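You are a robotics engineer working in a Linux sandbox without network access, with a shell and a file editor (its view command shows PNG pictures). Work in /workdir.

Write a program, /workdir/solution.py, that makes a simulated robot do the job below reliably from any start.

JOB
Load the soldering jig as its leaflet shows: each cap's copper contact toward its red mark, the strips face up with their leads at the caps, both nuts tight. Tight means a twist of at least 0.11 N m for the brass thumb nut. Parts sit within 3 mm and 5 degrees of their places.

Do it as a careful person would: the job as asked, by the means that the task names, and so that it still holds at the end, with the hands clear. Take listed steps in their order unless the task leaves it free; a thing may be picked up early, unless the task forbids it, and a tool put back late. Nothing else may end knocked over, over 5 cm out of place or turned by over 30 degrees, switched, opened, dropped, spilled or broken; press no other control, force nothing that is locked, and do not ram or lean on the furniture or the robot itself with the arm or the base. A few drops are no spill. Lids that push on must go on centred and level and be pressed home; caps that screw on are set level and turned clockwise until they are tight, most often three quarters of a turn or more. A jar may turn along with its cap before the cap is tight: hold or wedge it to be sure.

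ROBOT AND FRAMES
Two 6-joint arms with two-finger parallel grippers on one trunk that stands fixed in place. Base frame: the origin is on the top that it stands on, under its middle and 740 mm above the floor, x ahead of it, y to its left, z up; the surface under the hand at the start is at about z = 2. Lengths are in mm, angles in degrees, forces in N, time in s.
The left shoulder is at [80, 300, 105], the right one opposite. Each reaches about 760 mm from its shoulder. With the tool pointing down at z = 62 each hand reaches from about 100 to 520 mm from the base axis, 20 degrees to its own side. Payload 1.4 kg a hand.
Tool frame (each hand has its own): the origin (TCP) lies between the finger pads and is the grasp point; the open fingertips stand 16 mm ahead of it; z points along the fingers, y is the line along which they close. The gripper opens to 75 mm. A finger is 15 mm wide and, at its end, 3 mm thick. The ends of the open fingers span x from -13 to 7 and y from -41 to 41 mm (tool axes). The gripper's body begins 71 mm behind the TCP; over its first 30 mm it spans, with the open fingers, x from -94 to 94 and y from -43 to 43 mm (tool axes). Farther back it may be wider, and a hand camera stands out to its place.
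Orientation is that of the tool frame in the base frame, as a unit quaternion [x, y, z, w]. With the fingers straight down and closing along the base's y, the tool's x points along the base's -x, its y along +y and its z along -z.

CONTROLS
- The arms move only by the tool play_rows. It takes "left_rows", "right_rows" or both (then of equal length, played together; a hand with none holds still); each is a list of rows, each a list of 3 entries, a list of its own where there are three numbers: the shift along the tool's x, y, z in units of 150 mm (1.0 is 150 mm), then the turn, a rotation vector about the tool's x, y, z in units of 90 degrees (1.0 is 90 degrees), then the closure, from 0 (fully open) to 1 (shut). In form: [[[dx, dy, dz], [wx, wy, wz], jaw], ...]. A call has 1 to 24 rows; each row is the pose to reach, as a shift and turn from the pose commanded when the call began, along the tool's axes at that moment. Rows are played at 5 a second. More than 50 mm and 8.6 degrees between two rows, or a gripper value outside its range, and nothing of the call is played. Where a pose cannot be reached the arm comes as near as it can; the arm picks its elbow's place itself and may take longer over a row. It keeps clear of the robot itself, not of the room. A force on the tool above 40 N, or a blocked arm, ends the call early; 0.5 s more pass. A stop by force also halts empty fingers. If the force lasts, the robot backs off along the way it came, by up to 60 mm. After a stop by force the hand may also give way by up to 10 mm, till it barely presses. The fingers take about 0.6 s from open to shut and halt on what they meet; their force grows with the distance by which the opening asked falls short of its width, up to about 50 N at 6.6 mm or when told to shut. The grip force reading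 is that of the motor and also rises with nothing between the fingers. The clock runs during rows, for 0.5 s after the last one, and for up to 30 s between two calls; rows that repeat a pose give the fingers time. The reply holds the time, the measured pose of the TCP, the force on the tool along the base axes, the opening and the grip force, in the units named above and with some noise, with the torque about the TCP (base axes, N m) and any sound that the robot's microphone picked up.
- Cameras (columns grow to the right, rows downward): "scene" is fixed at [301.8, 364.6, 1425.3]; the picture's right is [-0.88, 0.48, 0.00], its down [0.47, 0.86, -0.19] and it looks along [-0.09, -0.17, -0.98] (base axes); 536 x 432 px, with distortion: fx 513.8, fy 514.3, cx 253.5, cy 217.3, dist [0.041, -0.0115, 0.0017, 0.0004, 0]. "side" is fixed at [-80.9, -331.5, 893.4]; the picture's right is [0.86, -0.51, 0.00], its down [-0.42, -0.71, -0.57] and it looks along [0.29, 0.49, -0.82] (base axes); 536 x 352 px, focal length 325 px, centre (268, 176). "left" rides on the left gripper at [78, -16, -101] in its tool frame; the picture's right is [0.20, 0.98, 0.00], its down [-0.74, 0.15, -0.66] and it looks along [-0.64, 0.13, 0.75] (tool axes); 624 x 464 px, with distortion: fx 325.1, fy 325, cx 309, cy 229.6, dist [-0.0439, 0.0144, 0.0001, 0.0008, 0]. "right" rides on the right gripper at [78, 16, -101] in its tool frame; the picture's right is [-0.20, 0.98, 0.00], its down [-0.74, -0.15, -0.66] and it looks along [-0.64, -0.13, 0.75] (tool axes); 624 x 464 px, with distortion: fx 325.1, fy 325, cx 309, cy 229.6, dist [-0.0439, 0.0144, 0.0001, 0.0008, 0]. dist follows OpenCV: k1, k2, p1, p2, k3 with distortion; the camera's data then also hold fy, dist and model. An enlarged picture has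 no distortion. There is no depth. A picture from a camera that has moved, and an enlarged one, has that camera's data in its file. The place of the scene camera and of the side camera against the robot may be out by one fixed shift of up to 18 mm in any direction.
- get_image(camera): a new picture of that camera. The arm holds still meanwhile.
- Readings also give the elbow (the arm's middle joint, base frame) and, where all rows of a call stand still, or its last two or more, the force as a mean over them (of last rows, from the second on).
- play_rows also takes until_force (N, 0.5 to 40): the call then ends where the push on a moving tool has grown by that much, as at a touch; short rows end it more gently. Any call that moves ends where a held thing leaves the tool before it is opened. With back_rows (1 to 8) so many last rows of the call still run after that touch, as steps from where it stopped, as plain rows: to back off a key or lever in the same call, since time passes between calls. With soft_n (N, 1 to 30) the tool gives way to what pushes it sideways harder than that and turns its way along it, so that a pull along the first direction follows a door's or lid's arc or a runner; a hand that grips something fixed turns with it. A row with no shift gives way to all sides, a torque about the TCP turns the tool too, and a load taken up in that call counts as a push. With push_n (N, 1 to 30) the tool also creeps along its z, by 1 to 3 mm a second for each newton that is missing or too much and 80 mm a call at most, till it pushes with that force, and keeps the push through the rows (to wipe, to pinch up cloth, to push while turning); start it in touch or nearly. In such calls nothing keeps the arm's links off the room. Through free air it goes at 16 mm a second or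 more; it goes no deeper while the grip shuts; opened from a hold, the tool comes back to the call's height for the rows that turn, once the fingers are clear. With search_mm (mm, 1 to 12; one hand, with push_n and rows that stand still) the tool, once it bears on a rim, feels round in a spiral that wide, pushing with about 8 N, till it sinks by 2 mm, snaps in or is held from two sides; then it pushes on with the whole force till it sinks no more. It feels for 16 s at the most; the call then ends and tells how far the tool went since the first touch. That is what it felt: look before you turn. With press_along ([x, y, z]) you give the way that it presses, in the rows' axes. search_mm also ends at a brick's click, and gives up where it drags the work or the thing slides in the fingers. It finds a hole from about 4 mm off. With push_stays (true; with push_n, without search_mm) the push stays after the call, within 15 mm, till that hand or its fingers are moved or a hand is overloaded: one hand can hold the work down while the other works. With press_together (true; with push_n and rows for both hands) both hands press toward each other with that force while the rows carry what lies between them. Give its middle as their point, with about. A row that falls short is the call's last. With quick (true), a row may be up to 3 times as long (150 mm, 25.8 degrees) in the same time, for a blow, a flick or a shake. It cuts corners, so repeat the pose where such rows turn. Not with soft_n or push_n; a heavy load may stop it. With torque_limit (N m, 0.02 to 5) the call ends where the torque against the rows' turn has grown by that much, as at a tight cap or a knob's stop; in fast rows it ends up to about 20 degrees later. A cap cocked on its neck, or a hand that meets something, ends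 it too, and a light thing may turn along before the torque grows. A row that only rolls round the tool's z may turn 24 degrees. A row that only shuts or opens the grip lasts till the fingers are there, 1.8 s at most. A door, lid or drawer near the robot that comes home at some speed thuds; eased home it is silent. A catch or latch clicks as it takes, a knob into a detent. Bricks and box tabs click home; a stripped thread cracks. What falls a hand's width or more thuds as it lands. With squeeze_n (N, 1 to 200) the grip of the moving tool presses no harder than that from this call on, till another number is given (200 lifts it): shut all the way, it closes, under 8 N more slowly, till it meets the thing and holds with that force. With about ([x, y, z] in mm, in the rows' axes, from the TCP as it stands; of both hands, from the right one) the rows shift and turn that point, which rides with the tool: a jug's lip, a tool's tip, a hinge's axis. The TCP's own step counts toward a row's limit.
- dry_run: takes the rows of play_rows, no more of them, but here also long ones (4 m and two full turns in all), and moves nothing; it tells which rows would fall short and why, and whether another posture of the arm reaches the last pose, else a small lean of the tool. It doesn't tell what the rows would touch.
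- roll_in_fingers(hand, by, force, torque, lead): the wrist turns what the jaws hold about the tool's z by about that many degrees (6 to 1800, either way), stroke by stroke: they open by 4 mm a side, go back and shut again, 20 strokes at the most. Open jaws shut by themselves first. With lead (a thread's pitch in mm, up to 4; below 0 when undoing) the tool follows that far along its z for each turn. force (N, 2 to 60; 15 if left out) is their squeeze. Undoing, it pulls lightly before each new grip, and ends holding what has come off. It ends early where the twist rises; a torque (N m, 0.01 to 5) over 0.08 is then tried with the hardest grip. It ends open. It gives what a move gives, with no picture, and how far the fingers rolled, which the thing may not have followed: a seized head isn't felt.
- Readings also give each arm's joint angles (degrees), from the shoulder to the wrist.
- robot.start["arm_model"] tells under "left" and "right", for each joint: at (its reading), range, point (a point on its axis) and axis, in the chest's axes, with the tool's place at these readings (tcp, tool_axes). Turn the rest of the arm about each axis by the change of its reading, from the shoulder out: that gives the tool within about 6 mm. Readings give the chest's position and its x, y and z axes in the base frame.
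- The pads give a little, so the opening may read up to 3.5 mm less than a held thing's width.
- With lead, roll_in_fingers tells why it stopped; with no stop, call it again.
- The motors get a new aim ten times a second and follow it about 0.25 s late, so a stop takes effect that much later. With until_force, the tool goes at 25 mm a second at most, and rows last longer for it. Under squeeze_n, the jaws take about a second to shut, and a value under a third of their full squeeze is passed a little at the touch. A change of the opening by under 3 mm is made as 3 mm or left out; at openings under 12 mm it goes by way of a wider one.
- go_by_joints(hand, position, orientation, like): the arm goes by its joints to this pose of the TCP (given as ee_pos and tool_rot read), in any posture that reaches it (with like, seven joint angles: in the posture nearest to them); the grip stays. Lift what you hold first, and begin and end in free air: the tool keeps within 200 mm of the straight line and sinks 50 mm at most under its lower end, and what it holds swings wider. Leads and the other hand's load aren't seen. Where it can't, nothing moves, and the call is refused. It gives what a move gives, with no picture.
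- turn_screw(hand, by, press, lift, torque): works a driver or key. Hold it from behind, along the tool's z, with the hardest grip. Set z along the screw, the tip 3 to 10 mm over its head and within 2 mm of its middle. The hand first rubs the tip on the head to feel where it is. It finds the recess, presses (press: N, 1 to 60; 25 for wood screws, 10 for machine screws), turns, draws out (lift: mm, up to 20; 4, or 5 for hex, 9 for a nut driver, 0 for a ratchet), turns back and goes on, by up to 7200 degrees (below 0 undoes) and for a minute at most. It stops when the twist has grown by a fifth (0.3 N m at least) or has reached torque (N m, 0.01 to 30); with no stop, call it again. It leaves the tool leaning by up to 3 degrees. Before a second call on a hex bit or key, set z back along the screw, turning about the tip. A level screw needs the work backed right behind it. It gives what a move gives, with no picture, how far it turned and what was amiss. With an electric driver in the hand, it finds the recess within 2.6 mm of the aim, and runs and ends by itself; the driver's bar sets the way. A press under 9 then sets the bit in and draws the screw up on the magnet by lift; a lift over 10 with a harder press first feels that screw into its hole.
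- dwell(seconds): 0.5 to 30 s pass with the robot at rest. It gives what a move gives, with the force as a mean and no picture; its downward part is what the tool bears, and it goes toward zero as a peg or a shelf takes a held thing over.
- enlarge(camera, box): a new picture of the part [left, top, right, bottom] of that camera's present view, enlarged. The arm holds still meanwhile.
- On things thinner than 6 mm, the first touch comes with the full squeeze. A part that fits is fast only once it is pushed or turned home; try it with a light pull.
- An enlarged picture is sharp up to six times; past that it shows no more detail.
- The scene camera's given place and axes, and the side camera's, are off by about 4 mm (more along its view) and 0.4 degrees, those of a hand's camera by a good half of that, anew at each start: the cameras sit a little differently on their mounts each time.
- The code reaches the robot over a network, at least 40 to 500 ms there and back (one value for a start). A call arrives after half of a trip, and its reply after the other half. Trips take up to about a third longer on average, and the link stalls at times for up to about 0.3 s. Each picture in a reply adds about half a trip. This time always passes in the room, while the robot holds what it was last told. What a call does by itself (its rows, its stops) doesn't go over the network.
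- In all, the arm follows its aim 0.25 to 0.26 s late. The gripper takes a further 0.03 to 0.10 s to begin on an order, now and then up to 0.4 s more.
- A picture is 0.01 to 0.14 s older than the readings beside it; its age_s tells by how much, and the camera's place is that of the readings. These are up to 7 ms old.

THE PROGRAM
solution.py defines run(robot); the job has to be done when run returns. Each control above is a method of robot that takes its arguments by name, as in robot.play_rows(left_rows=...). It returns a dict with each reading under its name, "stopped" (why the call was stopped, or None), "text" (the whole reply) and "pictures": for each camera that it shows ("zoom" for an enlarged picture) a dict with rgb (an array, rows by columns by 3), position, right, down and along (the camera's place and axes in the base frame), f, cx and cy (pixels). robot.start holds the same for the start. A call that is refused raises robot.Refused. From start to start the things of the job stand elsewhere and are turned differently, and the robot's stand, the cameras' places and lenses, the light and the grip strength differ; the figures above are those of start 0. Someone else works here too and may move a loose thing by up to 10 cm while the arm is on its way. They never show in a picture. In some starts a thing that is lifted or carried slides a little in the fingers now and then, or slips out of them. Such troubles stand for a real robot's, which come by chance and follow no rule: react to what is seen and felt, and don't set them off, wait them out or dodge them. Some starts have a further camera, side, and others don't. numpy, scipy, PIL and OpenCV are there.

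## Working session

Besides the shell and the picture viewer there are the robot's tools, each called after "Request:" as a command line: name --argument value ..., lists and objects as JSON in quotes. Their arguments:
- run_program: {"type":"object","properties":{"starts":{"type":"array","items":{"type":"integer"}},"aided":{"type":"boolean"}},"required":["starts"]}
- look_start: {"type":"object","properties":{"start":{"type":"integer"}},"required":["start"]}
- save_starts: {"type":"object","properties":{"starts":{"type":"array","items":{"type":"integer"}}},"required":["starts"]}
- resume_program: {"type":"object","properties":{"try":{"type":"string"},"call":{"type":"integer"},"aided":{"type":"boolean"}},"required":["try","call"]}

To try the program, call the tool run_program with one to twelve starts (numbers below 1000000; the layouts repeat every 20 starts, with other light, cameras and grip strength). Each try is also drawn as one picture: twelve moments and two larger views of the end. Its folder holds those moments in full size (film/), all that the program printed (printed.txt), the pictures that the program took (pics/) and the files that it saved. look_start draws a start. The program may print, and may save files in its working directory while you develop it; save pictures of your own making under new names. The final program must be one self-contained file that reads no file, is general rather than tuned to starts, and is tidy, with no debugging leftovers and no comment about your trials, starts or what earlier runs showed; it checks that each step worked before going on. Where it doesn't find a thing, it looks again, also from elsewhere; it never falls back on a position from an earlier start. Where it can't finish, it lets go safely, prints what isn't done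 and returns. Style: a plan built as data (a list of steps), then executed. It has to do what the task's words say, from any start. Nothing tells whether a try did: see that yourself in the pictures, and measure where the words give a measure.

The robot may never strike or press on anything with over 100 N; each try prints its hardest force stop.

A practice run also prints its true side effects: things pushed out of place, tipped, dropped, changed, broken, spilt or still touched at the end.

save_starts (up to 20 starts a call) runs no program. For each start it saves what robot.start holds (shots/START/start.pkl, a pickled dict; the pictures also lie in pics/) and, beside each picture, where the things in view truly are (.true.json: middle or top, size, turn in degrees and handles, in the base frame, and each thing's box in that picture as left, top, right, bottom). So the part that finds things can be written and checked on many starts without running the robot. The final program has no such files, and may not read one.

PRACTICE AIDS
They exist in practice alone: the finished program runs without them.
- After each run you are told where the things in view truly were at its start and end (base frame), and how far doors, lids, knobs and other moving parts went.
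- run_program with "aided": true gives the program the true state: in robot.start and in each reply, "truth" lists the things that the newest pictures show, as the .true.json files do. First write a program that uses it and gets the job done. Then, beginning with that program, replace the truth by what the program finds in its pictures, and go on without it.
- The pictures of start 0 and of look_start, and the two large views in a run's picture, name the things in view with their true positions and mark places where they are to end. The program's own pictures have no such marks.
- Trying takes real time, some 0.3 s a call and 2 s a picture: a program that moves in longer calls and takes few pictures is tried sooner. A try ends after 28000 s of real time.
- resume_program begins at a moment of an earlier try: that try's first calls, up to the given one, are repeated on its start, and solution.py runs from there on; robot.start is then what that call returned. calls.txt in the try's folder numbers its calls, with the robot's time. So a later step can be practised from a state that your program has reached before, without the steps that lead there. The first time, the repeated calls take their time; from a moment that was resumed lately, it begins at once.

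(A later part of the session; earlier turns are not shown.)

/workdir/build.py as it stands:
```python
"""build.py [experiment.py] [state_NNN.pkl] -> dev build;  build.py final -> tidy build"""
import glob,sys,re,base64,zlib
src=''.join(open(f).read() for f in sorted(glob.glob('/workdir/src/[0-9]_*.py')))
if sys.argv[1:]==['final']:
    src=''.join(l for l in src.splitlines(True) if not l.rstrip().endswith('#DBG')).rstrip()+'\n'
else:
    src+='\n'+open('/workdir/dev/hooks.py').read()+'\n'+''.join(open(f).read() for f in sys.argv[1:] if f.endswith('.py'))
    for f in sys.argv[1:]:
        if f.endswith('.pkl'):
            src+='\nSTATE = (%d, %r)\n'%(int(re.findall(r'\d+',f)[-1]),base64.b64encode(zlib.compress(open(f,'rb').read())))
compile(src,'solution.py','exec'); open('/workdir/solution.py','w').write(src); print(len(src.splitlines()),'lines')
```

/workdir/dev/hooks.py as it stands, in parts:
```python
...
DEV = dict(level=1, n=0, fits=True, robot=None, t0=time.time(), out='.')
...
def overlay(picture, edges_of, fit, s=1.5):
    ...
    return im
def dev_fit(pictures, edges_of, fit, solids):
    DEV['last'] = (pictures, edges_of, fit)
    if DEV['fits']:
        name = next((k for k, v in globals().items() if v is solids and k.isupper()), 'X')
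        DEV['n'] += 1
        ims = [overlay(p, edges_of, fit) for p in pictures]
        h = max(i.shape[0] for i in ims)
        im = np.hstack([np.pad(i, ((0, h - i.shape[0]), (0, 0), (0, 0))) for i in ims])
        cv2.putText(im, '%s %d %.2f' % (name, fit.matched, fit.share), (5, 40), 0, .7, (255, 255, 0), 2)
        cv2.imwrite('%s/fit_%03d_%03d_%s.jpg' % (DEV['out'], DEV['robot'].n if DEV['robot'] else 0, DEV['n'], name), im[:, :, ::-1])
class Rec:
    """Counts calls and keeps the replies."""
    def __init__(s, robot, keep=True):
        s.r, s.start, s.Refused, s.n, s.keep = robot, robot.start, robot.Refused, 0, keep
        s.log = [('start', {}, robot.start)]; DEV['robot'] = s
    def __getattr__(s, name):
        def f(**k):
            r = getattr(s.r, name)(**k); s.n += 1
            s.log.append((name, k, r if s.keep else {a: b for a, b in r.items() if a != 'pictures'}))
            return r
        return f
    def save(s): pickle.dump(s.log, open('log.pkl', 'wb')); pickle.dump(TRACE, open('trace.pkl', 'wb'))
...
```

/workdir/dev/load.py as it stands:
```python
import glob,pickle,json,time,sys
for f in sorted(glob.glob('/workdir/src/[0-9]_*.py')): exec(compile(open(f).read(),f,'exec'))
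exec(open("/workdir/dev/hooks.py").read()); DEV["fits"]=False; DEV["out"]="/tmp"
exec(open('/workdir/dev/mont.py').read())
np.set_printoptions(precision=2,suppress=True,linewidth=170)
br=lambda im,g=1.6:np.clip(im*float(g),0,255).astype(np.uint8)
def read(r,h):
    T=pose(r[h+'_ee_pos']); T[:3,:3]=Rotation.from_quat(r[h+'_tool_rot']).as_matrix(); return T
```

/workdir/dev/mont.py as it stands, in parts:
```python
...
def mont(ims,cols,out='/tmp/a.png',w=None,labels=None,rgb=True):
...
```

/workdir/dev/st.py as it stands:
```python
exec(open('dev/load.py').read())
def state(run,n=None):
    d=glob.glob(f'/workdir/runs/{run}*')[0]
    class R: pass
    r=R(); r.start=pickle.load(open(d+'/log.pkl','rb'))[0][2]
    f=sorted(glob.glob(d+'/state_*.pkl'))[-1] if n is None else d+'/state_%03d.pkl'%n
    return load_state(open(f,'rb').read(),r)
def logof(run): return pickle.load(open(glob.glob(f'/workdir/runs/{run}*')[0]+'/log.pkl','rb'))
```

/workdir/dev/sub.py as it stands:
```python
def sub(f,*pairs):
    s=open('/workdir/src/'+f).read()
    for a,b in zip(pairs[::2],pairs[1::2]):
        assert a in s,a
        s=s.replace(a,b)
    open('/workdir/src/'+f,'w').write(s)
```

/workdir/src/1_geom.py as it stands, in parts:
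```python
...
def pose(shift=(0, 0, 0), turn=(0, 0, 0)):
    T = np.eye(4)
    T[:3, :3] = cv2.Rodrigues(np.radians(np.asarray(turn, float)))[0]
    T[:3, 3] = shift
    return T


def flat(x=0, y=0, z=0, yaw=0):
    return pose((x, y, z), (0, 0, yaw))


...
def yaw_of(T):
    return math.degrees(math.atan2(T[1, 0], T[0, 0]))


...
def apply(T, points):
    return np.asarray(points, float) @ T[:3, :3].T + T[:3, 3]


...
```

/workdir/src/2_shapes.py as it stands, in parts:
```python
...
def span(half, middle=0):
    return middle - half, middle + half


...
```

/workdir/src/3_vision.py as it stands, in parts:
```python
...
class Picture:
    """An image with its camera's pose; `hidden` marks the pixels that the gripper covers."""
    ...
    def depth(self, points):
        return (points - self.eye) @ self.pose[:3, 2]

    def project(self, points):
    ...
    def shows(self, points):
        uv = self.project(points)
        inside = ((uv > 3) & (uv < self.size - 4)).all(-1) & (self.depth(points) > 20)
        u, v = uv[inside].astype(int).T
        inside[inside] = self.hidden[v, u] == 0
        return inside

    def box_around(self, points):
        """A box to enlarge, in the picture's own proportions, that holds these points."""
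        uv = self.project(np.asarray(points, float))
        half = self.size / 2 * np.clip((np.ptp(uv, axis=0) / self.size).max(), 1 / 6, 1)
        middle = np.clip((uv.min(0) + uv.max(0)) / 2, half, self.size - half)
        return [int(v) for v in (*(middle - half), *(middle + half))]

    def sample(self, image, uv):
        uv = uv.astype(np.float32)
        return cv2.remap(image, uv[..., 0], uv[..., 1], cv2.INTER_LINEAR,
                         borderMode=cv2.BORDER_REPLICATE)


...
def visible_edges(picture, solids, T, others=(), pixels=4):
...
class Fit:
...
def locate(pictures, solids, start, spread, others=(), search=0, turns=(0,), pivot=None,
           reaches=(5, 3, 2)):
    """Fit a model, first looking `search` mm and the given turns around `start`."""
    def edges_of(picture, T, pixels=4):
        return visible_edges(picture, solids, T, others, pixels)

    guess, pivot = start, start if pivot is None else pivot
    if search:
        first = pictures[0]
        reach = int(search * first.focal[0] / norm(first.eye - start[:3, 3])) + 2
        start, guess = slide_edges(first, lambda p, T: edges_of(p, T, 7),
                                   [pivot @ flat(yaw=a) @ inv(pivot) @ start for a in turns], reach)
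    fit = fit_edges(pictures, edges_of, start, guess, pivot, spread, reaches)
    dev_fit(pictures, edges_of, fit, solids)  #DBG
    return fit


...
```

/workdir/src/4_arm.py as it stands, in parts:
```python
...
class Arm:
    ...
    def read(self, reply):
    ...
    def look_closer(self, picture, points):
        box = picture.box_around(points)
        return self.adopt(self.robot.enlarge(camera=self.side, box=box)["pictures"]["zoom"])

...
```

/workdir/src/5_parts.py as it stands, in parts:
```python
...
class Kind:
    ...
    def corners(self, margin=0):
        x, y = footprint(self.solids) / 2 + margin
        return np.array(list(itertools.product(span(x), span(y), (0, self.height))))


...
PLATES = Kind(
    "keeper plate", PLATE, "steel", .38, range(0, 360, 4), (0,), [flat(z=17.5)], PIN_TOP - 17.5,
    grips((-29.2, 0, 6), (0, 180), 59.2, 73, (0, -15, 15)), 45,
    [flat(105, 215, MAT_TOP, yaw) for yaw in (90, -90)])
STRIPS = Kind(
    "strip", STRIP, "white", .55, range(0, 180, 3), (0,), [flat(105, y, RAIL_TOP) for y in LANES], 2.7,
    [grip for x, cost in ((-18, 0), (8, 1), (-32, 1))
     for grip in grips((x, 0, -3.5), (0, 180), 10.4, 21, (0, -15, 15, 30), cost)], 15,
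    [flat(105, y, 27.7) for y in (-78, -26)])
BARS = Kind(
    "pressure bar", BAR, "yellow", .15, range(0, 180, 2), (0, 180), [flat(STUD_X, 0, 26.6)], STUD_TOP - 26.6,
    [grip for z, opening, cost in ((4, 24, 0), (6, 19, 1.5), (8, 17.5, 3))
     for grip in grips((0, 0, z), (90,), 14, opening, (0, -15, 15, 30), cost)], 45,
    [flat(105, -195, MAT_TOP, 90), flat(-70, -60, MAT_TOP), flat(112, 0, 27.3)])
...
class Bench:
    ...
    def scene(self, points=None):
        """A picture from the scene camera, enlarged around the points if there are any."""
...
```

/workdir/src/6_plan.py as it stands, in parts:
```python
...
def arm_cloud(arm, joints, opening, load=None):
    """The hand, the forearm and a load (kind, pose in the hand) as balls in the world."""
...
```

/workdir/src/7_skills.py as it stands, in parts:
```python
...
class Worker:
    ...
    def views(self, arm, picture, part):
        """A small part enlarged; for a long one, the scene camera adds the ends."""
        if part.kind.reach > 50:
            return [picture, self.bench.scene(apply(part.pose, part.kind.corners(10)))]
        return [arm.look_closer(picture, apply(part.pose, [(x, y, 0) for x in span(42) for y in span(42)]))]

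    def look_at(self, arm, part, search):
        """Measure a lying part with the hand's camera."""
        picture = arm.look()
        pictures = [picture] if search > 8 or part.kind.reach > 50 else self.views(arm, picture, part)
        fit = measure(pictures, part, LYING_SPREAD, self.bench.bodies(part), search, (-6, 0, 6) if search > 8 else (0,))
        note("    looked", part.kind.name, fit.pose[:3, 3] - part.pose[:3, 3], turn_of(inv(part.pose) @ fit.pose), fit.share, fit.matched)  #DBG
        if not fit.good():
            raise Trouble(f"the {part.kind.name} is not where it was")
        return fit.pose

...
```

```bash
cd /workdir && python3 - <<'EOF'
exec(open('dev/sub.py').read())
sub('3_vision.py','dev_fit(pictures, edges_of, fit, solids)','dev_fit(pictures, edges_of, fit, solids, dict(start=first_start, spread=spread, others=others, search=search, turns=turns, pivot=pivot, reaches=reaches))',
'''    guess, pivot = start, start if pivot is None else pivot
''','''    first_start = start  #DBG
    guess, pivot = start, start if pivot is None else pivot
''')
s=open('dev/hooks.py').read()
s=s.replace("def dev_fit(pictures, edges_of, fit, solids):","def name_of(solids): return next((k for k, v in globals().items() if v is solids and k.isupper()), 'X')\ndef dev_fit(pictures, edges_of, fit, solids, args):")
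i=s.index("        name = next((k for"); j=s.index("class Rec")
s=s[:i]+'''        DEV['n'] += 1
        ps = [dict({k: v for k, v in p.__dict__.items() if k not in ('rgb', 'log', 'hidden')}, rgb=cv2.imencode('.jpg', p.rgb, [1, 97])[1], hidden=cv2.imencode('.png', p.hidden)[1]) for p in pictures]
        args = dict(args, others=[(name_of(o), T) for o, T in args['others']])
        pickle.dump((ps, args, fit.pose, fit.share), open('fit_%03d_%03d_%s.pkl' % (DEV['robot'].n, DEV['n'], name_of(solids)), 'wb'))
'''+s[j:]
open('dev/hooks.py','w').write(s)
sub('7_skills.py','''        """A small part enlarged; for a long one, the scene camera adds the ends."""
        if part.kind.reach > 50:
            return [picture, self.bench.scene(apply(part.pose, part.kind.corners(10)))]
        return [arm.look_closer(picture, apply(part.pose, [(x, y, 0) for x in span(42) for y in span(42)]))]
''','''        """The pictures that measure a part best; the bar's ends show only from above."""
        if part.kind is BARS:
            above = self.bench.scene(apply(part.pose, BARS.corners(10)))
            above.cover(arm_cloud(arm, arm.joints, round(arm.width)))
            return [picture, above]
        if part.kind is PLATES:
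            return [picture]
        middle = part.pose[:3, 3] if part.kind is not STRIPS else apply(arm.hand, (15, 0, 0))
        close = arm.look_closer(picture, middle + [(x, y, 0) for x in span(42) for y in span(42)])
        return [picture, close] if part.kind is STRIPS else [close]
''','pictures = [picture] if search > 8 or part.kind.reach > 50 else','pictures = [picture] if search > 8 else')
sub('3_vision.py','''    def box_around(''','''    def cover(self, cloud):
        """Hide what lies behind these balls (x, y, z, radius)."""
        radii = (cloud[:, 3] + 8) * self.focal[0] / self.depth(cloud[:, :3])
        for (u, v), radius in zip(self.project(cloud[:, :3]), radii):
            cv2.circle(self.hidden, (int(u), int(v)), int(radius), 1, -1)

    def box_around(''')
EOF
cat >> dev/st.py <<'EOF'
class F:
    """A saved fit."""
    def __init__(s,f):
        ps,s.args,s.pose,s.share=pickle.load(open(f,'rb')); s.f=f; s.name=f[:-4].split('_')[-1]; s.solids=globals()[s.name]; s.pics=[]; s.n=int(f.split('/')[-1].split('_')[1])
        s.args['others']=[(globals()[n],T) for n,T in s.args['others']]
        for d in ps:
            p=Picture.__new__(Picture); p.__dict__.update(d); p.rgb=cv2.imdecode(d['rgb'],1); p.hidden=cv2.imdecode(d['hidden'],0)
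            p.log=np.log(cv2.GaussianBlur(p.rgb.astype(np.float32),(0,0),.6)+12); s.pics.append(p)
    def refit(s,solids=None,pics=None,**k): return locate(pics or s.pics,solids or s.solids,**dict(s.args,**k))
    def show(s,T=None,solids=None,sc=1.5): return [overlay(p,lambda p,T:visible_edges(p,solids or s.solids,T,s.args['others']),Fit(s.pose if T is None else T),sc) for p in s.pics]
def fits(run,kind='',lo=0,hi=1e9): return [F(f) for f in sorted(glob.glob(f'/workdir/runs/{run}*/fit_*{kind}.pkl'),key=lambda f:int(f.split('/')[-1].split('_')[2])) if lo<=int(f.split('/')[-1].split('_')[1])<=hi]
EOF
python3 build.py dev/x2.py runs/016_start0/state_236.pkl
```

```text
1468 lines
```

Request:
resume_program --try "016_start0" --call 236 --aided true

```text
start 0: the program ran to its end; ended at 776 s after 420 calls; force stops 0; side effects: none; picture: runs/017_start0/film.png
truly, at the start (base frame, mm): blue switch cap middle [200.0, 445.0, 8.0], turned -156.0 degrees; short led strip middle [259.0, -114.0, 27.0], turned 180.0 degrees; blue switch cap middle [201.0, 519.0, 8.0], turned 29.0 degrees; short led strip middle [259.0, -145.0, 27.0], turned 180.0 degrees; blue switch cap middle [279.0, 451.0, 8.0], turned 150.0 degrees; short led strip middle [259.0, -176.0, 27.0], turned 180.0 degrees; blue switch cap middle [296.0, 547.0, 8.0], turned 127.0 degrees; short led strip middle [259.0, -207.0, 27.0], turned 180.0 degrees; blue switch cap middle [503.0, 451.0, 8.0], turned 47.0 degrees; short led strip middle [259.0, -238.0, 27.0], turned 180.0 degrees; keeper plate middle [350.0, 346.0, 13.0], turned -3.0 degrees; pressure bar middle [158.0, -35.0, 9.0], turned -88.0 degrees; brass thumb nut middle [367.0, -42.0, 9.0], turned -167.0 degrees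; brass thumb nut middle [430.0, -183.0, 9.0], turned 161.0 degrees; scrap tray middle [265.0, -420.0, 16.0], turned -87.0 degrees; jig leaflet middle [546.0, 74.0, 135.0], turned -86.0 degrees
truly, at the end (base frame, mm): blue switch cap middle [205.0, 88.0, 20.0], turned -180.0 degrees; short led strip middle [301.0, 245.0, 29.0], turned -179.0 degrees; blue switch cap middle [205.0, 36.0, 20.0], turned 180.0 degrees; short led strip middle [299.0, 192.0, 29.0], turned 180.0 degrees; blue switch cap middle [204.0, 140.0, 22.0], turned 179.0 degrees; short led strip middle [299.0, 136.0, 31.0], turned 180.0 degrees; blue switch cap middle [205.0, 192.0, 20.0], turned 180.0 degrees; short led strip middle [296.0, 36.0, 28.0], turned 180.0 degrees; blue switch cap middle [205.0, 244.0, 20.0], turned 180.0 degrees; short led strip middle [302.0, 88.0, 29.0], turned 179.0 degrees; keeper plate middle [199.0, 140.0, 30.0], turned -90.0 degrees; pressure bar middle [259.0, 140.0, 37.0], turned -90.0 degrees; brass thumb nut middle [367.0, -42.0, 9.0], turned -167.0 degrees; brass thumb nut middle [430.0, -183.0, 9.0], turned 161.0 degrees; jig leaflet middle [546.0, 74.0, 135.0], turned -86.0 degrees; reflector middle [275.0, -580.0, 144.0], turned -90.0 degrees
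```

```bash
cd /workdir/runs/017* && cat notes.txt | cut -c1-150 | grep -v 'settle\|route\|jig seen\|checkp' | head -150
```

```text
[236   94] move keeper plate 0 left 0.0 [363.2  359.6    1.57] 59.2 0.0 True
[239   98]     looked keeper plate [ 0.46 -0.19  1.15] [ 0.06 -0.54 -0.24] 0.99 516
[242  101]     looked keeper plate [-0.32 -0.15  0.67] [ 0.02 -0.52  0.14] 0.99 501
[247  105]     at grasp [-0.21 -0.04 -0.39] [-0.08  0.01  0.04] [-1.0, -0.2, 1.4]
[249  107]     gripped 59.2 49.8 [ 0.12  0.02 -0.67] [ 0.    0.09 -0.04]
[252  114]     held [-0.1  -0.06  0.64] [ 0.17 -1.77 -0.09] 0.73 353
[255  118]     held [ 0.12 -0.04 -0.16] [-0.05  0.03 -0.06] 0.74 357
[260  126]     above [-0.47  0.32 17.6 ] [ 0.21  0.12 -0.11] [-0.65  0.83 -0.89]
[260  126]       truth [([199.0, 141.0, 45.0], -90.0, 2, [33.0, 56.0])]
[261  128]     pressed [0.06 0.26 7.35] [0.09 0.35 0.13] [-0.49 -0.05  0.51]
[261  128]       truth [([199.0, 140.0, 34.0], -90.0, 2, [23.0, 46.0])]
[262  129]     held [-0.19 -0.08  0.05] [-0.07  0.04 -0.07] 0.75 359
[262  129]     seen [-0.3   0.47  7.37] [0.14 0.32 0.1 ] [-0.49 -0.05  0.51]
[262  129]       truth [([199.0, 140.0, 34.0], -90.0, 2, [23.0, 46.0])]
[263  131]     down [-1.21  0.07  2.46] [-0.08  0.49  0.11] [ 1.96 -0.2  16.47]
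[263  131]       truth [([199.0, 140.0, 30.0], -90.0, 2, [18.0, 42.0])]
[267  136]     left [-0.34  0.26  2.98] [0.09 2.73 0.1 ] 0.9
[267  136]       truth [([199.0, 140.0, 30.0], -90.0, 4, [18.0, 43.0])]
[267  136] move strip 0 left 1.28 [ 286.6  -107.61   24.5 ] 10.4 0.0 True
[270  140]     looked strip [-0.87 -1.11  1.33] [0.09 0.01 0.14] 0.99 197
[273  143]     looked strip [-1.54  0.16  1.27] [0.12 0.44 0.02] 0.94 419
[279  148]     at grasp [-1.73 -0.93 -0.87] [ 0.17 -0.04 -0.23] [1.4, -4.0, 1.3]
[282  151]     gripped 9.5 26.8 [-0.3  -1.06  0.16] [ 0.16 -0.16  0.  ]
[286  161]     held [ 0.41 -0.2   0.73] [-0.19  2.35 -0.68] 0.96 201
[290  165]     held [ 0.05 -0.   -0.09] [-0.07  0.06 -0.03] 0.99 209
[292  167]     above [-0.34 -0.43  5.67] [ 0.02  0.1  -0.03] [ 1.04 -0.21  1.94]
[292  167]       truth [([297.0, 245.0, 32.0], 180.0, 2, [27.0, 38.0])]
[293  169]     pressed [-0.92  0.19  0.37] [-0.23  0.56  0.09] [-0.62 -0.27 12.06]
[293  169]       truth [([297.0, 244.0, 28.0], 180.0, 0, [25.0, 31.0])]
[295  171]     held [ 0.06 -0.04 -0.47] [-0.3   1.49 -0.09] 0.95 199
[295  171]     seen [-0.84  0.37  1.24] [0.1  2.03 0.28] [-0.62 -0.27 12.06]
[295  171]       truth [([297.0, 244.0, 28.0], 180.0, 0, [25.0, 31.0])]
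[300  177]     held [0.34 0.01 0.12] [-0.17  1.16 -0.08] 0.99 207
[303  180]     above [ 0.12 -0.53  5.46] [-0.06  0.08 -0.  ] [ 1.56 -0.48 -0.05]
[303  180]       truth [([298.0, 244.0, 32.0], 180.0, 2, [27.0, 37.0])]
[304  182]     pressed [ 0.22 -0.6   1.99] [-0.29  0.09 -0.01] [-0.44 -0.17 12.5 ]
[304  182]       truth [([299.0, 244.0, 29.0], 180.0, 1, [24.0, 34.0])]
[306  184]     held [-0.04 -0.01 -0.23] [-0.25  0.93 -0.04] 0.98 207
[306  184]     seen [0.75 0.21 2.63] [-0.02  0.88  0.13] [-0.44 -0.17 12.5 ]
[306  184]       truth [([299.0, 244.0, 29.0], 180.0, 1, [24.0, 34.0])]
[311  189]     held [ 0.04 -0.   -0.26] [-0.21  0.35  0.14] 0.94 199
[313  191]     above [0.16 0.01 5.37] [ 0.13 -0.09 -0.06] [0.18 0.37 0.78]
[313  191]       truth [([298.0, 244.0, 31.0], 179.0, 2, [25.0, 37.0])]
[314  193]     pressed [-0.19  0.49  2.4 ] [-0.12 -0.31  0.16] [ 0.72 -0.38 18.29]
[314  193]       truth [([298.0, 244.0, 29.0], 179.0, 1, [24.0, 34.0])]
[316  195]     held [ 0.81 -0.07 -0.63] [-0.11  0.44  0.27] 0.92 197
[316  195]     seen [-1.06 -0.37  3.47] [-0.05  0.14 -0.34] [ 0.72 -0.38 18.29]
[316  195]       truth [([298.0, 244.0, 29.0], 179.0, 1, [24.0, 34.0])]
[320  199]     held [ 0.07 -0.01 -0.21] [-0.09  0.4  -0.03] 0.93 197
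[325  205]     above [ 0.91 -0.03  6.23] [-0.22 -0.33  0.01] [ 0.83 -1.04  1.16]
[325  205]       truth [([299.0, 244.0, 31.0], 180.0, 1, [27.0, 35.0])]
[326  207]     pressed [ 1.22 -0.02  2.83] [ 0.02 -0.33  0.02] [ 0.11 -0.19 21.46]
[326  207]       truth [([301.0, 244.0, 29.0], 180.0, 1, [24.0, 34.0])]
[328  208]     held [-0.75  0.12  0.56] [-0.13  0.96 -0.14] 0.98 206
[328  208]     seen [2.64 0.35 3.03] [0.1  0.58 0.25] [ 0.11 -0.19 21.46]
[328  208]       truth [([301.0, 244.0, 29.0], 180.0, 1, [24.0, 34.0])]
[334  213]     left [2.24 0.69 4.76] [ 1.66 -0.57  0.69] 0.95
[334  213]       truth [([301.0, 245.0, 29.0], -179.0, 1, [24.0, 34.0])]
[334  214] move strip 1 left 2.29 [ 286.64 -138.69   24.47] 10.4 -0.26 True
[337  218]     looked strip [-1.4  -0.24  1.97] [0.09 0.26 0.31] 0.93 184
[344  224]     looked strip [-1.05 -1.3   0.14] [ 0.17  0.51 -0.29] 0.93 439
[351  228]     at grasp [1.47 0.95 1.34] [-0.24  0.08  0.18] [1.7, -2.7, 1.0]
[354  231]     gripped 9.3 28.0 [-1.16 -1.14 -0.51] [ 0.19 -0.26 -0.1 ]
[358  238]     held [-0.11 -0.24  0.14] [-0.27  0.91 -0.5 ] 0.95 206
[362  242]     held [-0.    0.03 -0.16] [-0.07  0.73 -0.16] 0.96 211
[366  246]     above [ 0.24 -0.11  5.56] [-0.06  0.01  0.04] [-1.05  0.91  0.34]
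[366  246]       truth [([299.0, 192.0, 32.0], 180.0, 2, [27.0, 38.0])]
[367  248]     pressed [-0.29 -0.85  2.14] [-0.14  0.14 -0.2 ] [-2.53  2.14 11.36]
[367  248]       truth [([299.0, 192.0, 29.0], 180.0, 1, [24.0, 34.0])]
[369  249]     held [-0.16 -0.15 -0.44] [-0.31 -0.05  0.13] 0.97 212
[369  249]     seen [ 0.34 -0.18  2.91] [ 0.26 -0.06  0.01] [-2.53  2.14 11.36]
[369  249]       truth [([299.0, 192.0, 29.0], 180.0, 1, [24.0, 34.0])]
[374  255]     held [0.07 0.08 0.02] [ 0.05  0.19 -0.03] 0.98 216
[376  257]     above [ 0.08 -0.01  5.38] [-0.28  0.27  0.05] [-1.45  0.34  0.45]
[376  257]       truth [([298.0, 192.0, 32.0], 180.0, 1, [27.0, 36.0])]
[377  259]     pressed [-0.42 -1.    2.32] [-0.35 -0.09 -0.2 ] [-0.99  0.79 15.36]
[377  259]       truth [([299.0, 192.0, 29.0], 180.0, 1, [24.0, 34.0])]
[379  261]     held [-0.05  0.   -0.15] [-0.27  0.07  0.1 ] 0.98 214
[379  261]     seen [0.49 0.04 2.99] [-0.1  -0.05  0.05] [-0.99  0.79 15.36]
[379  261]       truth [([299.0, 192.0, 29.0], 180.0, 1, [24.0, 34.0])]
[384  266]     held [ 0.75  0.01 -0.58] [-0.04  0.16  0.07] 0.95 210
[386  268]     above [ 0.4  -0.31  5.6 ] [-0.02 -0.1  -0.  ] [-1.24  0.87  0.12]
[386  268]       truth [([299.0, 192.0, 31.0], 180.0, 1, [27.0, 36.0])]
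[387  270]     pressed [0.83 0.26 2.54] [-0.06 -0.23  0.22] [-2.01  0.33 17.62]
[387  270]       truth [([300.0, 191.0, 29.0], 180.0, 1, [24.0, 34.0])]
[389  271]     held [-0.45 -0.09  0.16] [-0.04 -0.22  0.12] 0.93 202
[389  272]     seen [ 1.35 -0.82  3.33] [-0.01 -0.58 -0.26] [-2.01  0.33 17.62]
[389  272]       truth [([300.0, 191.0, 29.0], 180.0, 1, [24.0, 34.0])]
[393  276]     held [ 0.31 -0.14 -0.03] [0.02 0.52 0.06] 0.97 215
[398  281]     above [-0.07 -0.72  4.73] [0.08 0.05 0.04] [-1.66  1.04  0.13]
[398  281]       truth [([299.0, 192.0, 31.0], 180.0, 1, [27.0, 34.0])]
[399  283]     pressed [0.44 0.32 2.16] [-0.07 -0.07  0.13] [-2.83  1.12 18.17]
[399  283]       truth [([300.0, 192.0, 29.0], 180.0, 1, [24.0, 34.0])]
[401  285]     held [-0.65  0.21  0.3 ] [-0.19  0.   -0.08] 0.99 216
[401  285]     seen [ 1.47 -0.35  2.88] [ 0.01 -0.13  0.13] [-2.83  1.12 18.17]
[401  285]       truth [([300.0, 192.0, 29.0], 180.0, 1, [24.0, 34.0])]
[407  291]     left [ 0.53 -0.29  3.53] [ 3.02 -0.24  0.08] 0.95
[407  291]       truth [([299.0, 192.0, 29.0], 180.0, 1, [24.0, 34.0])]
[407  291] move strip 2 right 5.28 [ 286.49 -169.69   24.54] 10.4 -0.26 True
[412  299]     looked strip [-2.    0.38  0.44] [-0.04  0.29  0.  ] 0.94 180
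[415  301]     looked strip [-0.46  1.04 -0.29] [-0.03  0.22  0.17] 0.92 376
[418  303]     at grasp [-0.6  -0.55  1.39] [ 0.16 -0.06  0.4 ] [-2.5, -0.4, -0.8]
[420  305]     gripped 9.5 27.7 [-0.53  1.58 -0.71] [-0.26 -0.17 -0.13]
[424  312]     held [-0.68 -0.14  0.44] [0.08 1.24 0.31] 0.97 151
[428  316]     held [ 0.12  0.09 -0.34] [ 0.01  0.49 -0.24] 0.97 152
[433  322]     above [-0.69 -0.91  4.58] [-0.26 -0.01 -0.19] [2.2  3.56 1.44]
[433  322]       truth [([297.0, 140.0, 31.0], -180.0, 1, [27.0, 35.0])]
[434  324]     pressed [0.34 1.55 4.28] [ 0.31 -0.12 -0.1 ] [2.03 3.26 8.83]
[434  324]       truth [([298.0, 142.0, 31.0], -180.0, 1, [28.0, 35.0])]
[436  326]     held [ 0.56  0.11 -0.73] [-0.11 -0.11 -0.29] 0.93 143
[436  326]     seen [-0.76  2.27  5.34] [ 0.39 -0.19  0.27] [2.03 3.26 8.83]
[436  326]       truth [([298.0, 142.0, 31.0], -180.0, 1, [28.0, 35.0])]
[440  329]     held [ 0.07  0.26 -0.13] [-0.05  0.31  0.09] 0.9 139
[445  336]     above [0.38 1.19 4.87] [ 0.09 -0.1   0.03] [2.86 6.21 1.59]
[445  336]       truth [([299.0, 140.0, 30.0], 180.0, 1, [25.0, 35.0])]
[446  338]     pressed [0.53 0.49 3.46] [ 0.45 -0.32 -0.03] [1.74 4.73 7.92]
[446  338]       truth [([299.0, 140.0, 30.0], 180.0, 1, [25.0, 35.0])]
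[448  340]     held [ 0.14 -0.23 -0.13] [-0.09 -0.14  0.  ] 0.94 145
[448  340]     seen [0.56 0.64 4.28] [ 0.67 -0.29 -0.17] [1.74 4.73 7.92]
[448  340]       truth [([299.0, 140.0, 30.0], 180.0, 1, [25.0, 35.0])]
[452  345]     held [-0.05  0.02 -0.04] [-0.02 -0.14 -0.02] 0.96 147
[457  351]     above [-0.07  0.35  4.88] [ 0.19 -0.16 -0.04] [ 0.32 -0.11  1.36]
[457  351]       truth [([299.0, 140.0, 30.0], 180.0, 1, [25.0, 34.0])]
[458  354]     pressed [ 1.25 -0.22  4.19] [ 0.2  -0.16 -0.16] [1.31 3.55 9.5 ]
[458  354]       truth [([299.0, 140.0, 30.0], -180.0, 1, [25.0, 34.0])]
[460  356]     held [ 0.11 -0.01 -0.03] [0.09 0.24 0.04] 0.94 146
[460  356]     seen [0.7  0.54 4.21] [ 0.09 -0.   -0.11] [1.31 3.55 9.5 ]
[460  356]       truth [([299.0, 140.0, 30.0], -180.0, 1, [25.0, 34.0])]
[464  362]     jig not seen 0.54 509
[465  363]     held [ 0.05 -0.01 -0.17] [ 0.16  0.67 -0.01] 0.94 145
[470  368]     above [0.23 0.6  7.4 ] [ 0.26 -0.03 -0.1 ] [-0.89 -2.21 -0.59]
[470  368]       truth [([301.0, 139.0, 32.0], 180.0, 1, [27.0, 37.0])]
[471  370]     pressed [-0.13  1.49  3.99] [ 0.71 -0.25 -0.02] [ 1.84  4.24 10.22]
[471  370]       truth [([300.0, 139.0, 29.0], 180.0, 1, [24.0, 34.0])]
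[473  372]     held [-0.05 -0.03  0.16] [ 0.05 -0.06 -0.04] 0.92 140
[473  372]     seen [ 1.15 -0.19  3.23] [ 0.64 -1.02 -0.27] [ 1.84  4.24 10.22]
[473  372]       truth [([300.0, 139.0, 29.0], 180.0, 1, [24.0, 34.0])]
[478  378]     jig not seen 0.53 476
[479  378]     left [ 0.81 -4.54  6.33] [-1.98  0.6  -0.58] 0.97
[479  378]       truth [([299.0, 136.0, 31.0], 180.0, 1, [28.0, 35.0])]
[479  379] move strip 3 right 2.12 [ 286.53 -231.85   24.49] 10.4 -0.26 True
[482  383]     looked strip [-1.07 -0.29  0.86] [-0.05  0.26 -0.02] 0.93 185
[486  386]     looked strip [-0.26  0.02  0.45] [-0.03  0.06 -0.07] 0.89 423
[490  389]     at grasp [ 0.33 -0.82 -0.03] [ 0.01 -0.11  0.11] [-0.4, 0.9, 1.6]
[492  391]     gripped 9.5 28.1 [-0.11 -1.14 -0.22] [0.05 0.   0.45]
[496  399]     held [-0.82  0.35  0.98] [0.22 0.03 0.31] 0.95 209
[499  402]     held [ 0.2  -0.11 -0.25] [0.   0.33 0.07] 0.96 215
[500  403]     above [0.19 0.11 5.96] [ 0.02 -0.07 -0.1 ] [1.93 4.57 2.98]
[500  403]       truth [([299.0, 87.0, 31.0], 180.0, 1, [27.0, 34.0])]
[501  405]     pressed [0.4  0.42 2.87] [ 0.13 -0.07 -0.08] [ 1.12  2.66 11.45]
```

```bash
cd /workdir && grep -A1 'left \[' runs/017*/notes.txt | tail -8 | cut -c1-150; awk '/move pressure/{f=1} f' runs/017*/notes.txt | grep -v 'settle\|route\|jig seen\|checkp' | cut -c1-150; python3 - <<'EOF'
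exec(open('dev/st.py').read())
S=fits('017','STRIP'); print([f.n for f in S])
S={f.n:f for f in S}; last=max(S)
mont([S[290].show()[1],S[295].show()[1],S[334].show()[1],S[last].show()[1]],2,w=800)
EOF
```

```text
[548  453]     left [3.18 1.17 4.18] [-1.56 -0.07 -0.82] 0.98
[548  453]       truth [([302.0, 88.0, 29.0], 179.0, 1, [24.0, 34.0])]
--
[614  513]     left [-2.38  0.35  2.53] [-1.75  1.01 -0.16] 0.97
[614  513]       truth [([296.0, 36.0, 28.0], 180.0, 0, [25.0, 31.0])]
--
[656  557]     left [-0.26 -1.39  1.43] [-0.12 -1.25  0.21] 0.84
[656  557]       truth [([259.0, 140.0, 37.0], -90.0, 1, [26.0, 48.0])]
[614  514] move pressure bar 0 left 0.0 [171.16 -28.89   2.04] 14 0.0 True
[620  523]     looked pressure bar [-0.89 -2.14 -0.02] [0.06 0.   0.06] 0.88 189
[624  526]     looked pressure bar [-1.41  1.2   0.45] [ 0.08 -0.   -0.13] 0.73 212
[631  530]     at grasp [-0.09 -0.49  0.38] [-0.09 -0.41  0.08] [-0.7, 3.0, -0.1]
[634  533]     gripped 13.5 50.1 [ 0.83 -0.46 -0.73] [0.14 0.32 0.06]
[638  539]     held [-0.25 -0.09  0.15] [-0.07  0.67 -0.35] 0.94 121
[642  542]     held [-0.1   0.02  0.18] [0.09 0.06 0.  ] 0.89 111
[647  547]     above [ 0.55 -0.97 32.15] [-0.01 -0.16  0.12] [ 1.53 -1.37 -1.26]
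[647  547]       truth [([260.0, 141.0, 67.0], -90.0, 1, [58.0, 75.0])]
[648  549]     pressed [ 0.42  0.19 21.61] [0.15 0.01 0.04] [ 0.22  0.58 -0.06]
[648  549]       truth [([260.0, 140.0, 57.0], -90.0, 0, [50.0, 64.0])]
[650  550]     held [ 0.07 -0.06 -0.67] [ 0.49  0.92 -0.08] 0.85 107
[650  550]     seen [-0.3  -1.29 22.73] [-0.74 -0.2   0.01] [ 0.22  0.58 -0.06]
[650  550]       truth [([260.0, 140.0, 57.0], -90.0, 0, [50.0, 64.0])]
[651  553]     down [ 1.23 -0.3   1.91] [-0.13 -0.07  0.31] [ 0.22 -1.18 12.3 ]
[651  553]       truth [([259.0, 140.0, 37.0], -90.0, 1, [28.0, 46.0])]
[656  557]     left [-0.26 -1.39  1.43] [-0.12 -1.25  0.21] 0.84
[656  557]       truth [([259.0, 140.0, 37.0], -90.0, 1, [26.0, 48.0])]
[270, 273, 286, 290, 295, 300, 306, 311, 316, 320, 328, 334, 337, 344, 358, 362, 369, 374, 379, 384, 389, 393, 401, 407, 412, 415, 424, 428, 436, 440, 448, 452, 460, 465, 473, 479, 482, 486, 496, 499, 503, 508, 516, 521, 529, 534, 542, 548, 551, 555, 564, 568, 574, 578, 584, 589, 595, 600, 608, 614]
```

View /tmp/a.png

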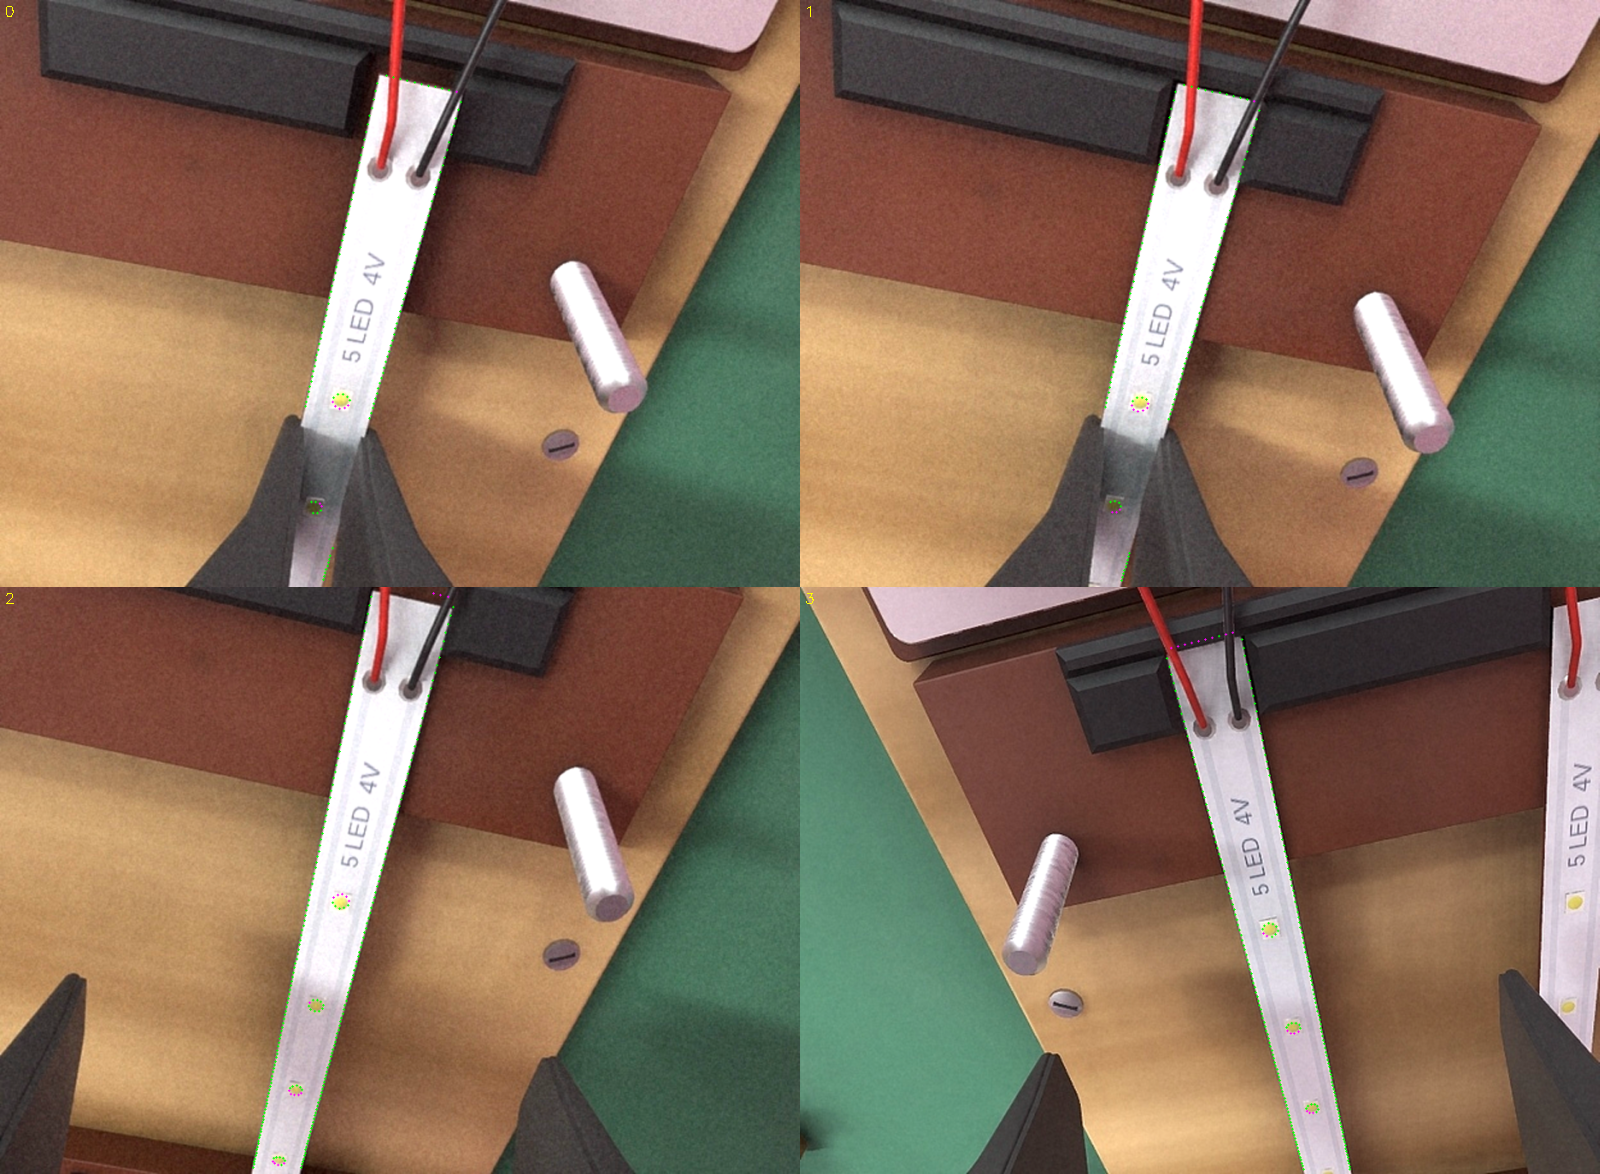

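```bash
cd /workdir && cat > /tmp/t.py <<'EOF'
exec(open('dev/st.py').read())
w=state('017'); b=w.bench
S={f.n:f for f in fits('017','STRIP')}
def scan(p,T,z):
    xs=np.arange(-80,45,.05); ys=np.arange(-8,8,.05)
    X,Y=np.meshgrid(xs,ys); P=apply(T,np.dstack([X,Y,0*X+z])); im=p.sample(p.rgb,p.project(P)).astype(float)*p.shows(P)[...,None]
    g=im[...,2]; out=[]
    for x in (-55,-45,-25,0,20):
        pr=g[:,abs(xs-x)<3].mean(1); d=np.gradient(cv2.GaussianBlur(pr[:,None],(0,0),1.5)[:,0]); out.append(ys[d.argmin()]-ys[d.argmax()])
    pr=g[abs(ys)<1].mean(0); d=np.gradient(cv2.GaussianBlur(pr[:,None],(0,0),1.5)[:,0]); end=xs[d[:200].argmax()]
    yel=np.clip((im[...,0]+im[...,1])/2-im[...,2]*1.15,0,None)[abs(ys)<2.5].sum(0); leds=[]
    for x in (-30,-8,14,36):
        m=abs(xs-x)<4; leds.append((yel[m]*xs[m]).sum()/(yel[m].sum()+1e-9))
    return np.array(out),round(end,2),np.array(leds)-end,im
ims=[]
for n,T in ((614,b.jig@flat(105,-104,25)),(295,b.jig@flat(105,104,25))):
    for p in S[n].pics:
        r=scan(p,T,1.6); print(n,*r[:3]); ims.append(r[3])
for n in (273,344,415,486,555):
    f=S[n]; T=flat(*f.pose[:2,3],24,yaw_of(f.pose)); r=scan(f.pics[1],T,1.6); print(n,*r[:3]); ims.append(r[3])
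mont([i.astype(np.uint8) for i in ims[1:7:2]],1,w=1250)
EOF
OPENBLAS_NUM_THREADS=1 python3 /tmp/t.py
```

```text
614 [10.75 10.8  10.7  10.75 10.8 ] -75.9 [ 45.51  67.77  90.11 112.2 ]
614 [10.75 10.75 10.7  10.7  10.7 ] -75.85 [45.52 67.75 89.92 75.85]
295 [10.8  10.8   5.75  2.15  1.1 ] -74.95 [45.51 67.23 74.95 74.95]
295 [10.7  10.7   7.55  3.6   0.  ] -74.9 [45.49 67.57 74.9  74.9 ]
273 [10.7  10.7  10.7  10.7  10.65] -73.25 [45.56 67.8  90.03 73.25]
344 [10.75 10.75 10.75 10.7  10.75] -73.45 [46.07 68.41 90.69 73.45]
415 [10.55 10.55 10.5  10.5   0.  ] -73.25 [45.27 67.25 73.25 73.25]
486 [10.6  10.65 10.65 10.6  10.65] -72.25 [45.45 67.51 89.64 72.25]
555 [10.55 10.55 10.55 10.55 10.55] -73.5 [45.09 67.1  89.06 73.5 ]
```

View /tmp/a.png

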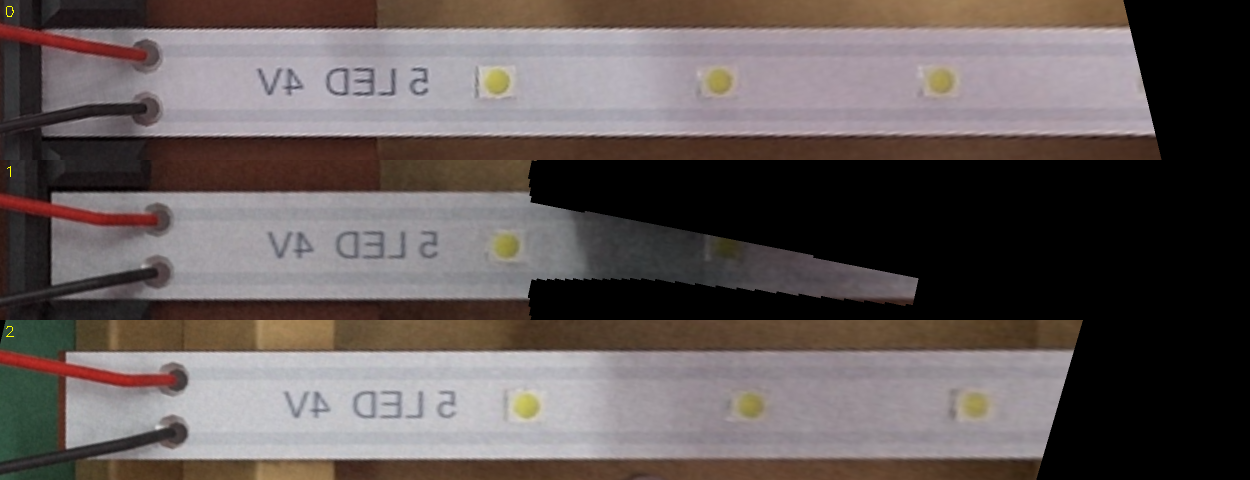

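```bash
cd /workdir && cat > /tmp/t.py <<'EOF'
exec(open('dev/st.py').read())
w=state('017'); b=w.bench
S={f.n:f for f in fits('017','PLATE')}
ims=[br(S[n].pics[0].rgb[60:300,:],1.5) for n in (262,267)]+[br(S[242].show(sc=2)[0][120:600],1)]
mont(ims,1,w=1250)
L=logof('017')
for i,l in enumerate(L):
    if 'truth' in l[2] and i+236 in (255,262,263,264,265,266,267):
        t=l[2]['truth']; t=t['things'] if isinstance(t,dict) else t
        print(i+236,l[0],[(x['centre'],x['tilt']) for x in t if 'cap' in x['name'] or 'plate' in x['name']])
EOF
OPENBLAS_NUM_THREADS=1 python3 /tmp/t.py
```

```text
255 get_image [([205.0, 88.0, 20.0], 0), ([205.0, 36.0, 20.0], 0), ([204.0, 140.0, 22.0], 4), ([205.0, 192.0, 20.0], 0), ([205.0, 244.0, 20.0], 0), ([199.0, 141.0, 46.0], 2)]
262 get_image [([205.0, 88.0, 20.0], 0), ([205.0, 36.0, 20.0], 0), ([204.0, 140.0, 22.0], 4), ([205.0, 192.0, 20.0], 0), ([205.0, 244.0, 20.0], 0), ([199.0, 140.0, 34.0], 2)]
263 play_rows [([205.0, 88.0, 20.0], 0), ([205.0, 36.0, 20.0], 0), ([204.0, 140.0, 22.0], 3), ([205.0, 192.0, 20.0], 0), ([205.0, 244.0, 20.0], 0), ([199.0, 140.0, 30.0], 2)]
264 play_rows [([205.0, 88.0, 20.0], 0), ([205.0, 36.0, 20.0], 0), ([204.0, 140.0, 22.0], 4), ([205.0, 192.0, 20.0], 0), ([205.0, 244.0, 20.0], 0), ([199.0, 140.0, 30.0], 3)]
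265 play_rows [([205.0, 88.0, 20.0], 0), ([205.0, 36.0, 20.0], 0), ([204.0, 140.0, 22.0], 4), ([205.0, 192.0, 20.0], 0), ([205.0, 244.0, 20.0], 0), ([199.0, 140.0, 30.0], 4)]
266 play_rows [([205.0, 88.0, 20.0], 0), ([205.0, 36.0, 20.0], 0), ([204.0, 140.0, 22.0], 4), ([205.0, 192.0, 20.0], 0), ([205.0, 244.0, 20.0], 0), ([199.0, 140.0, 30.0], 4)]
267 get_image [([205.0, 88.0, 20.0], 0), ([205.0, 36.0, 20.0], 0), ([204.0, 140.0, 22.0], 4), ([205.0, 192.0, 20.0], 0), ([205.0, 244.0, 20.0], 0), ([199.0, 140.0, 30.0], 4)]
```

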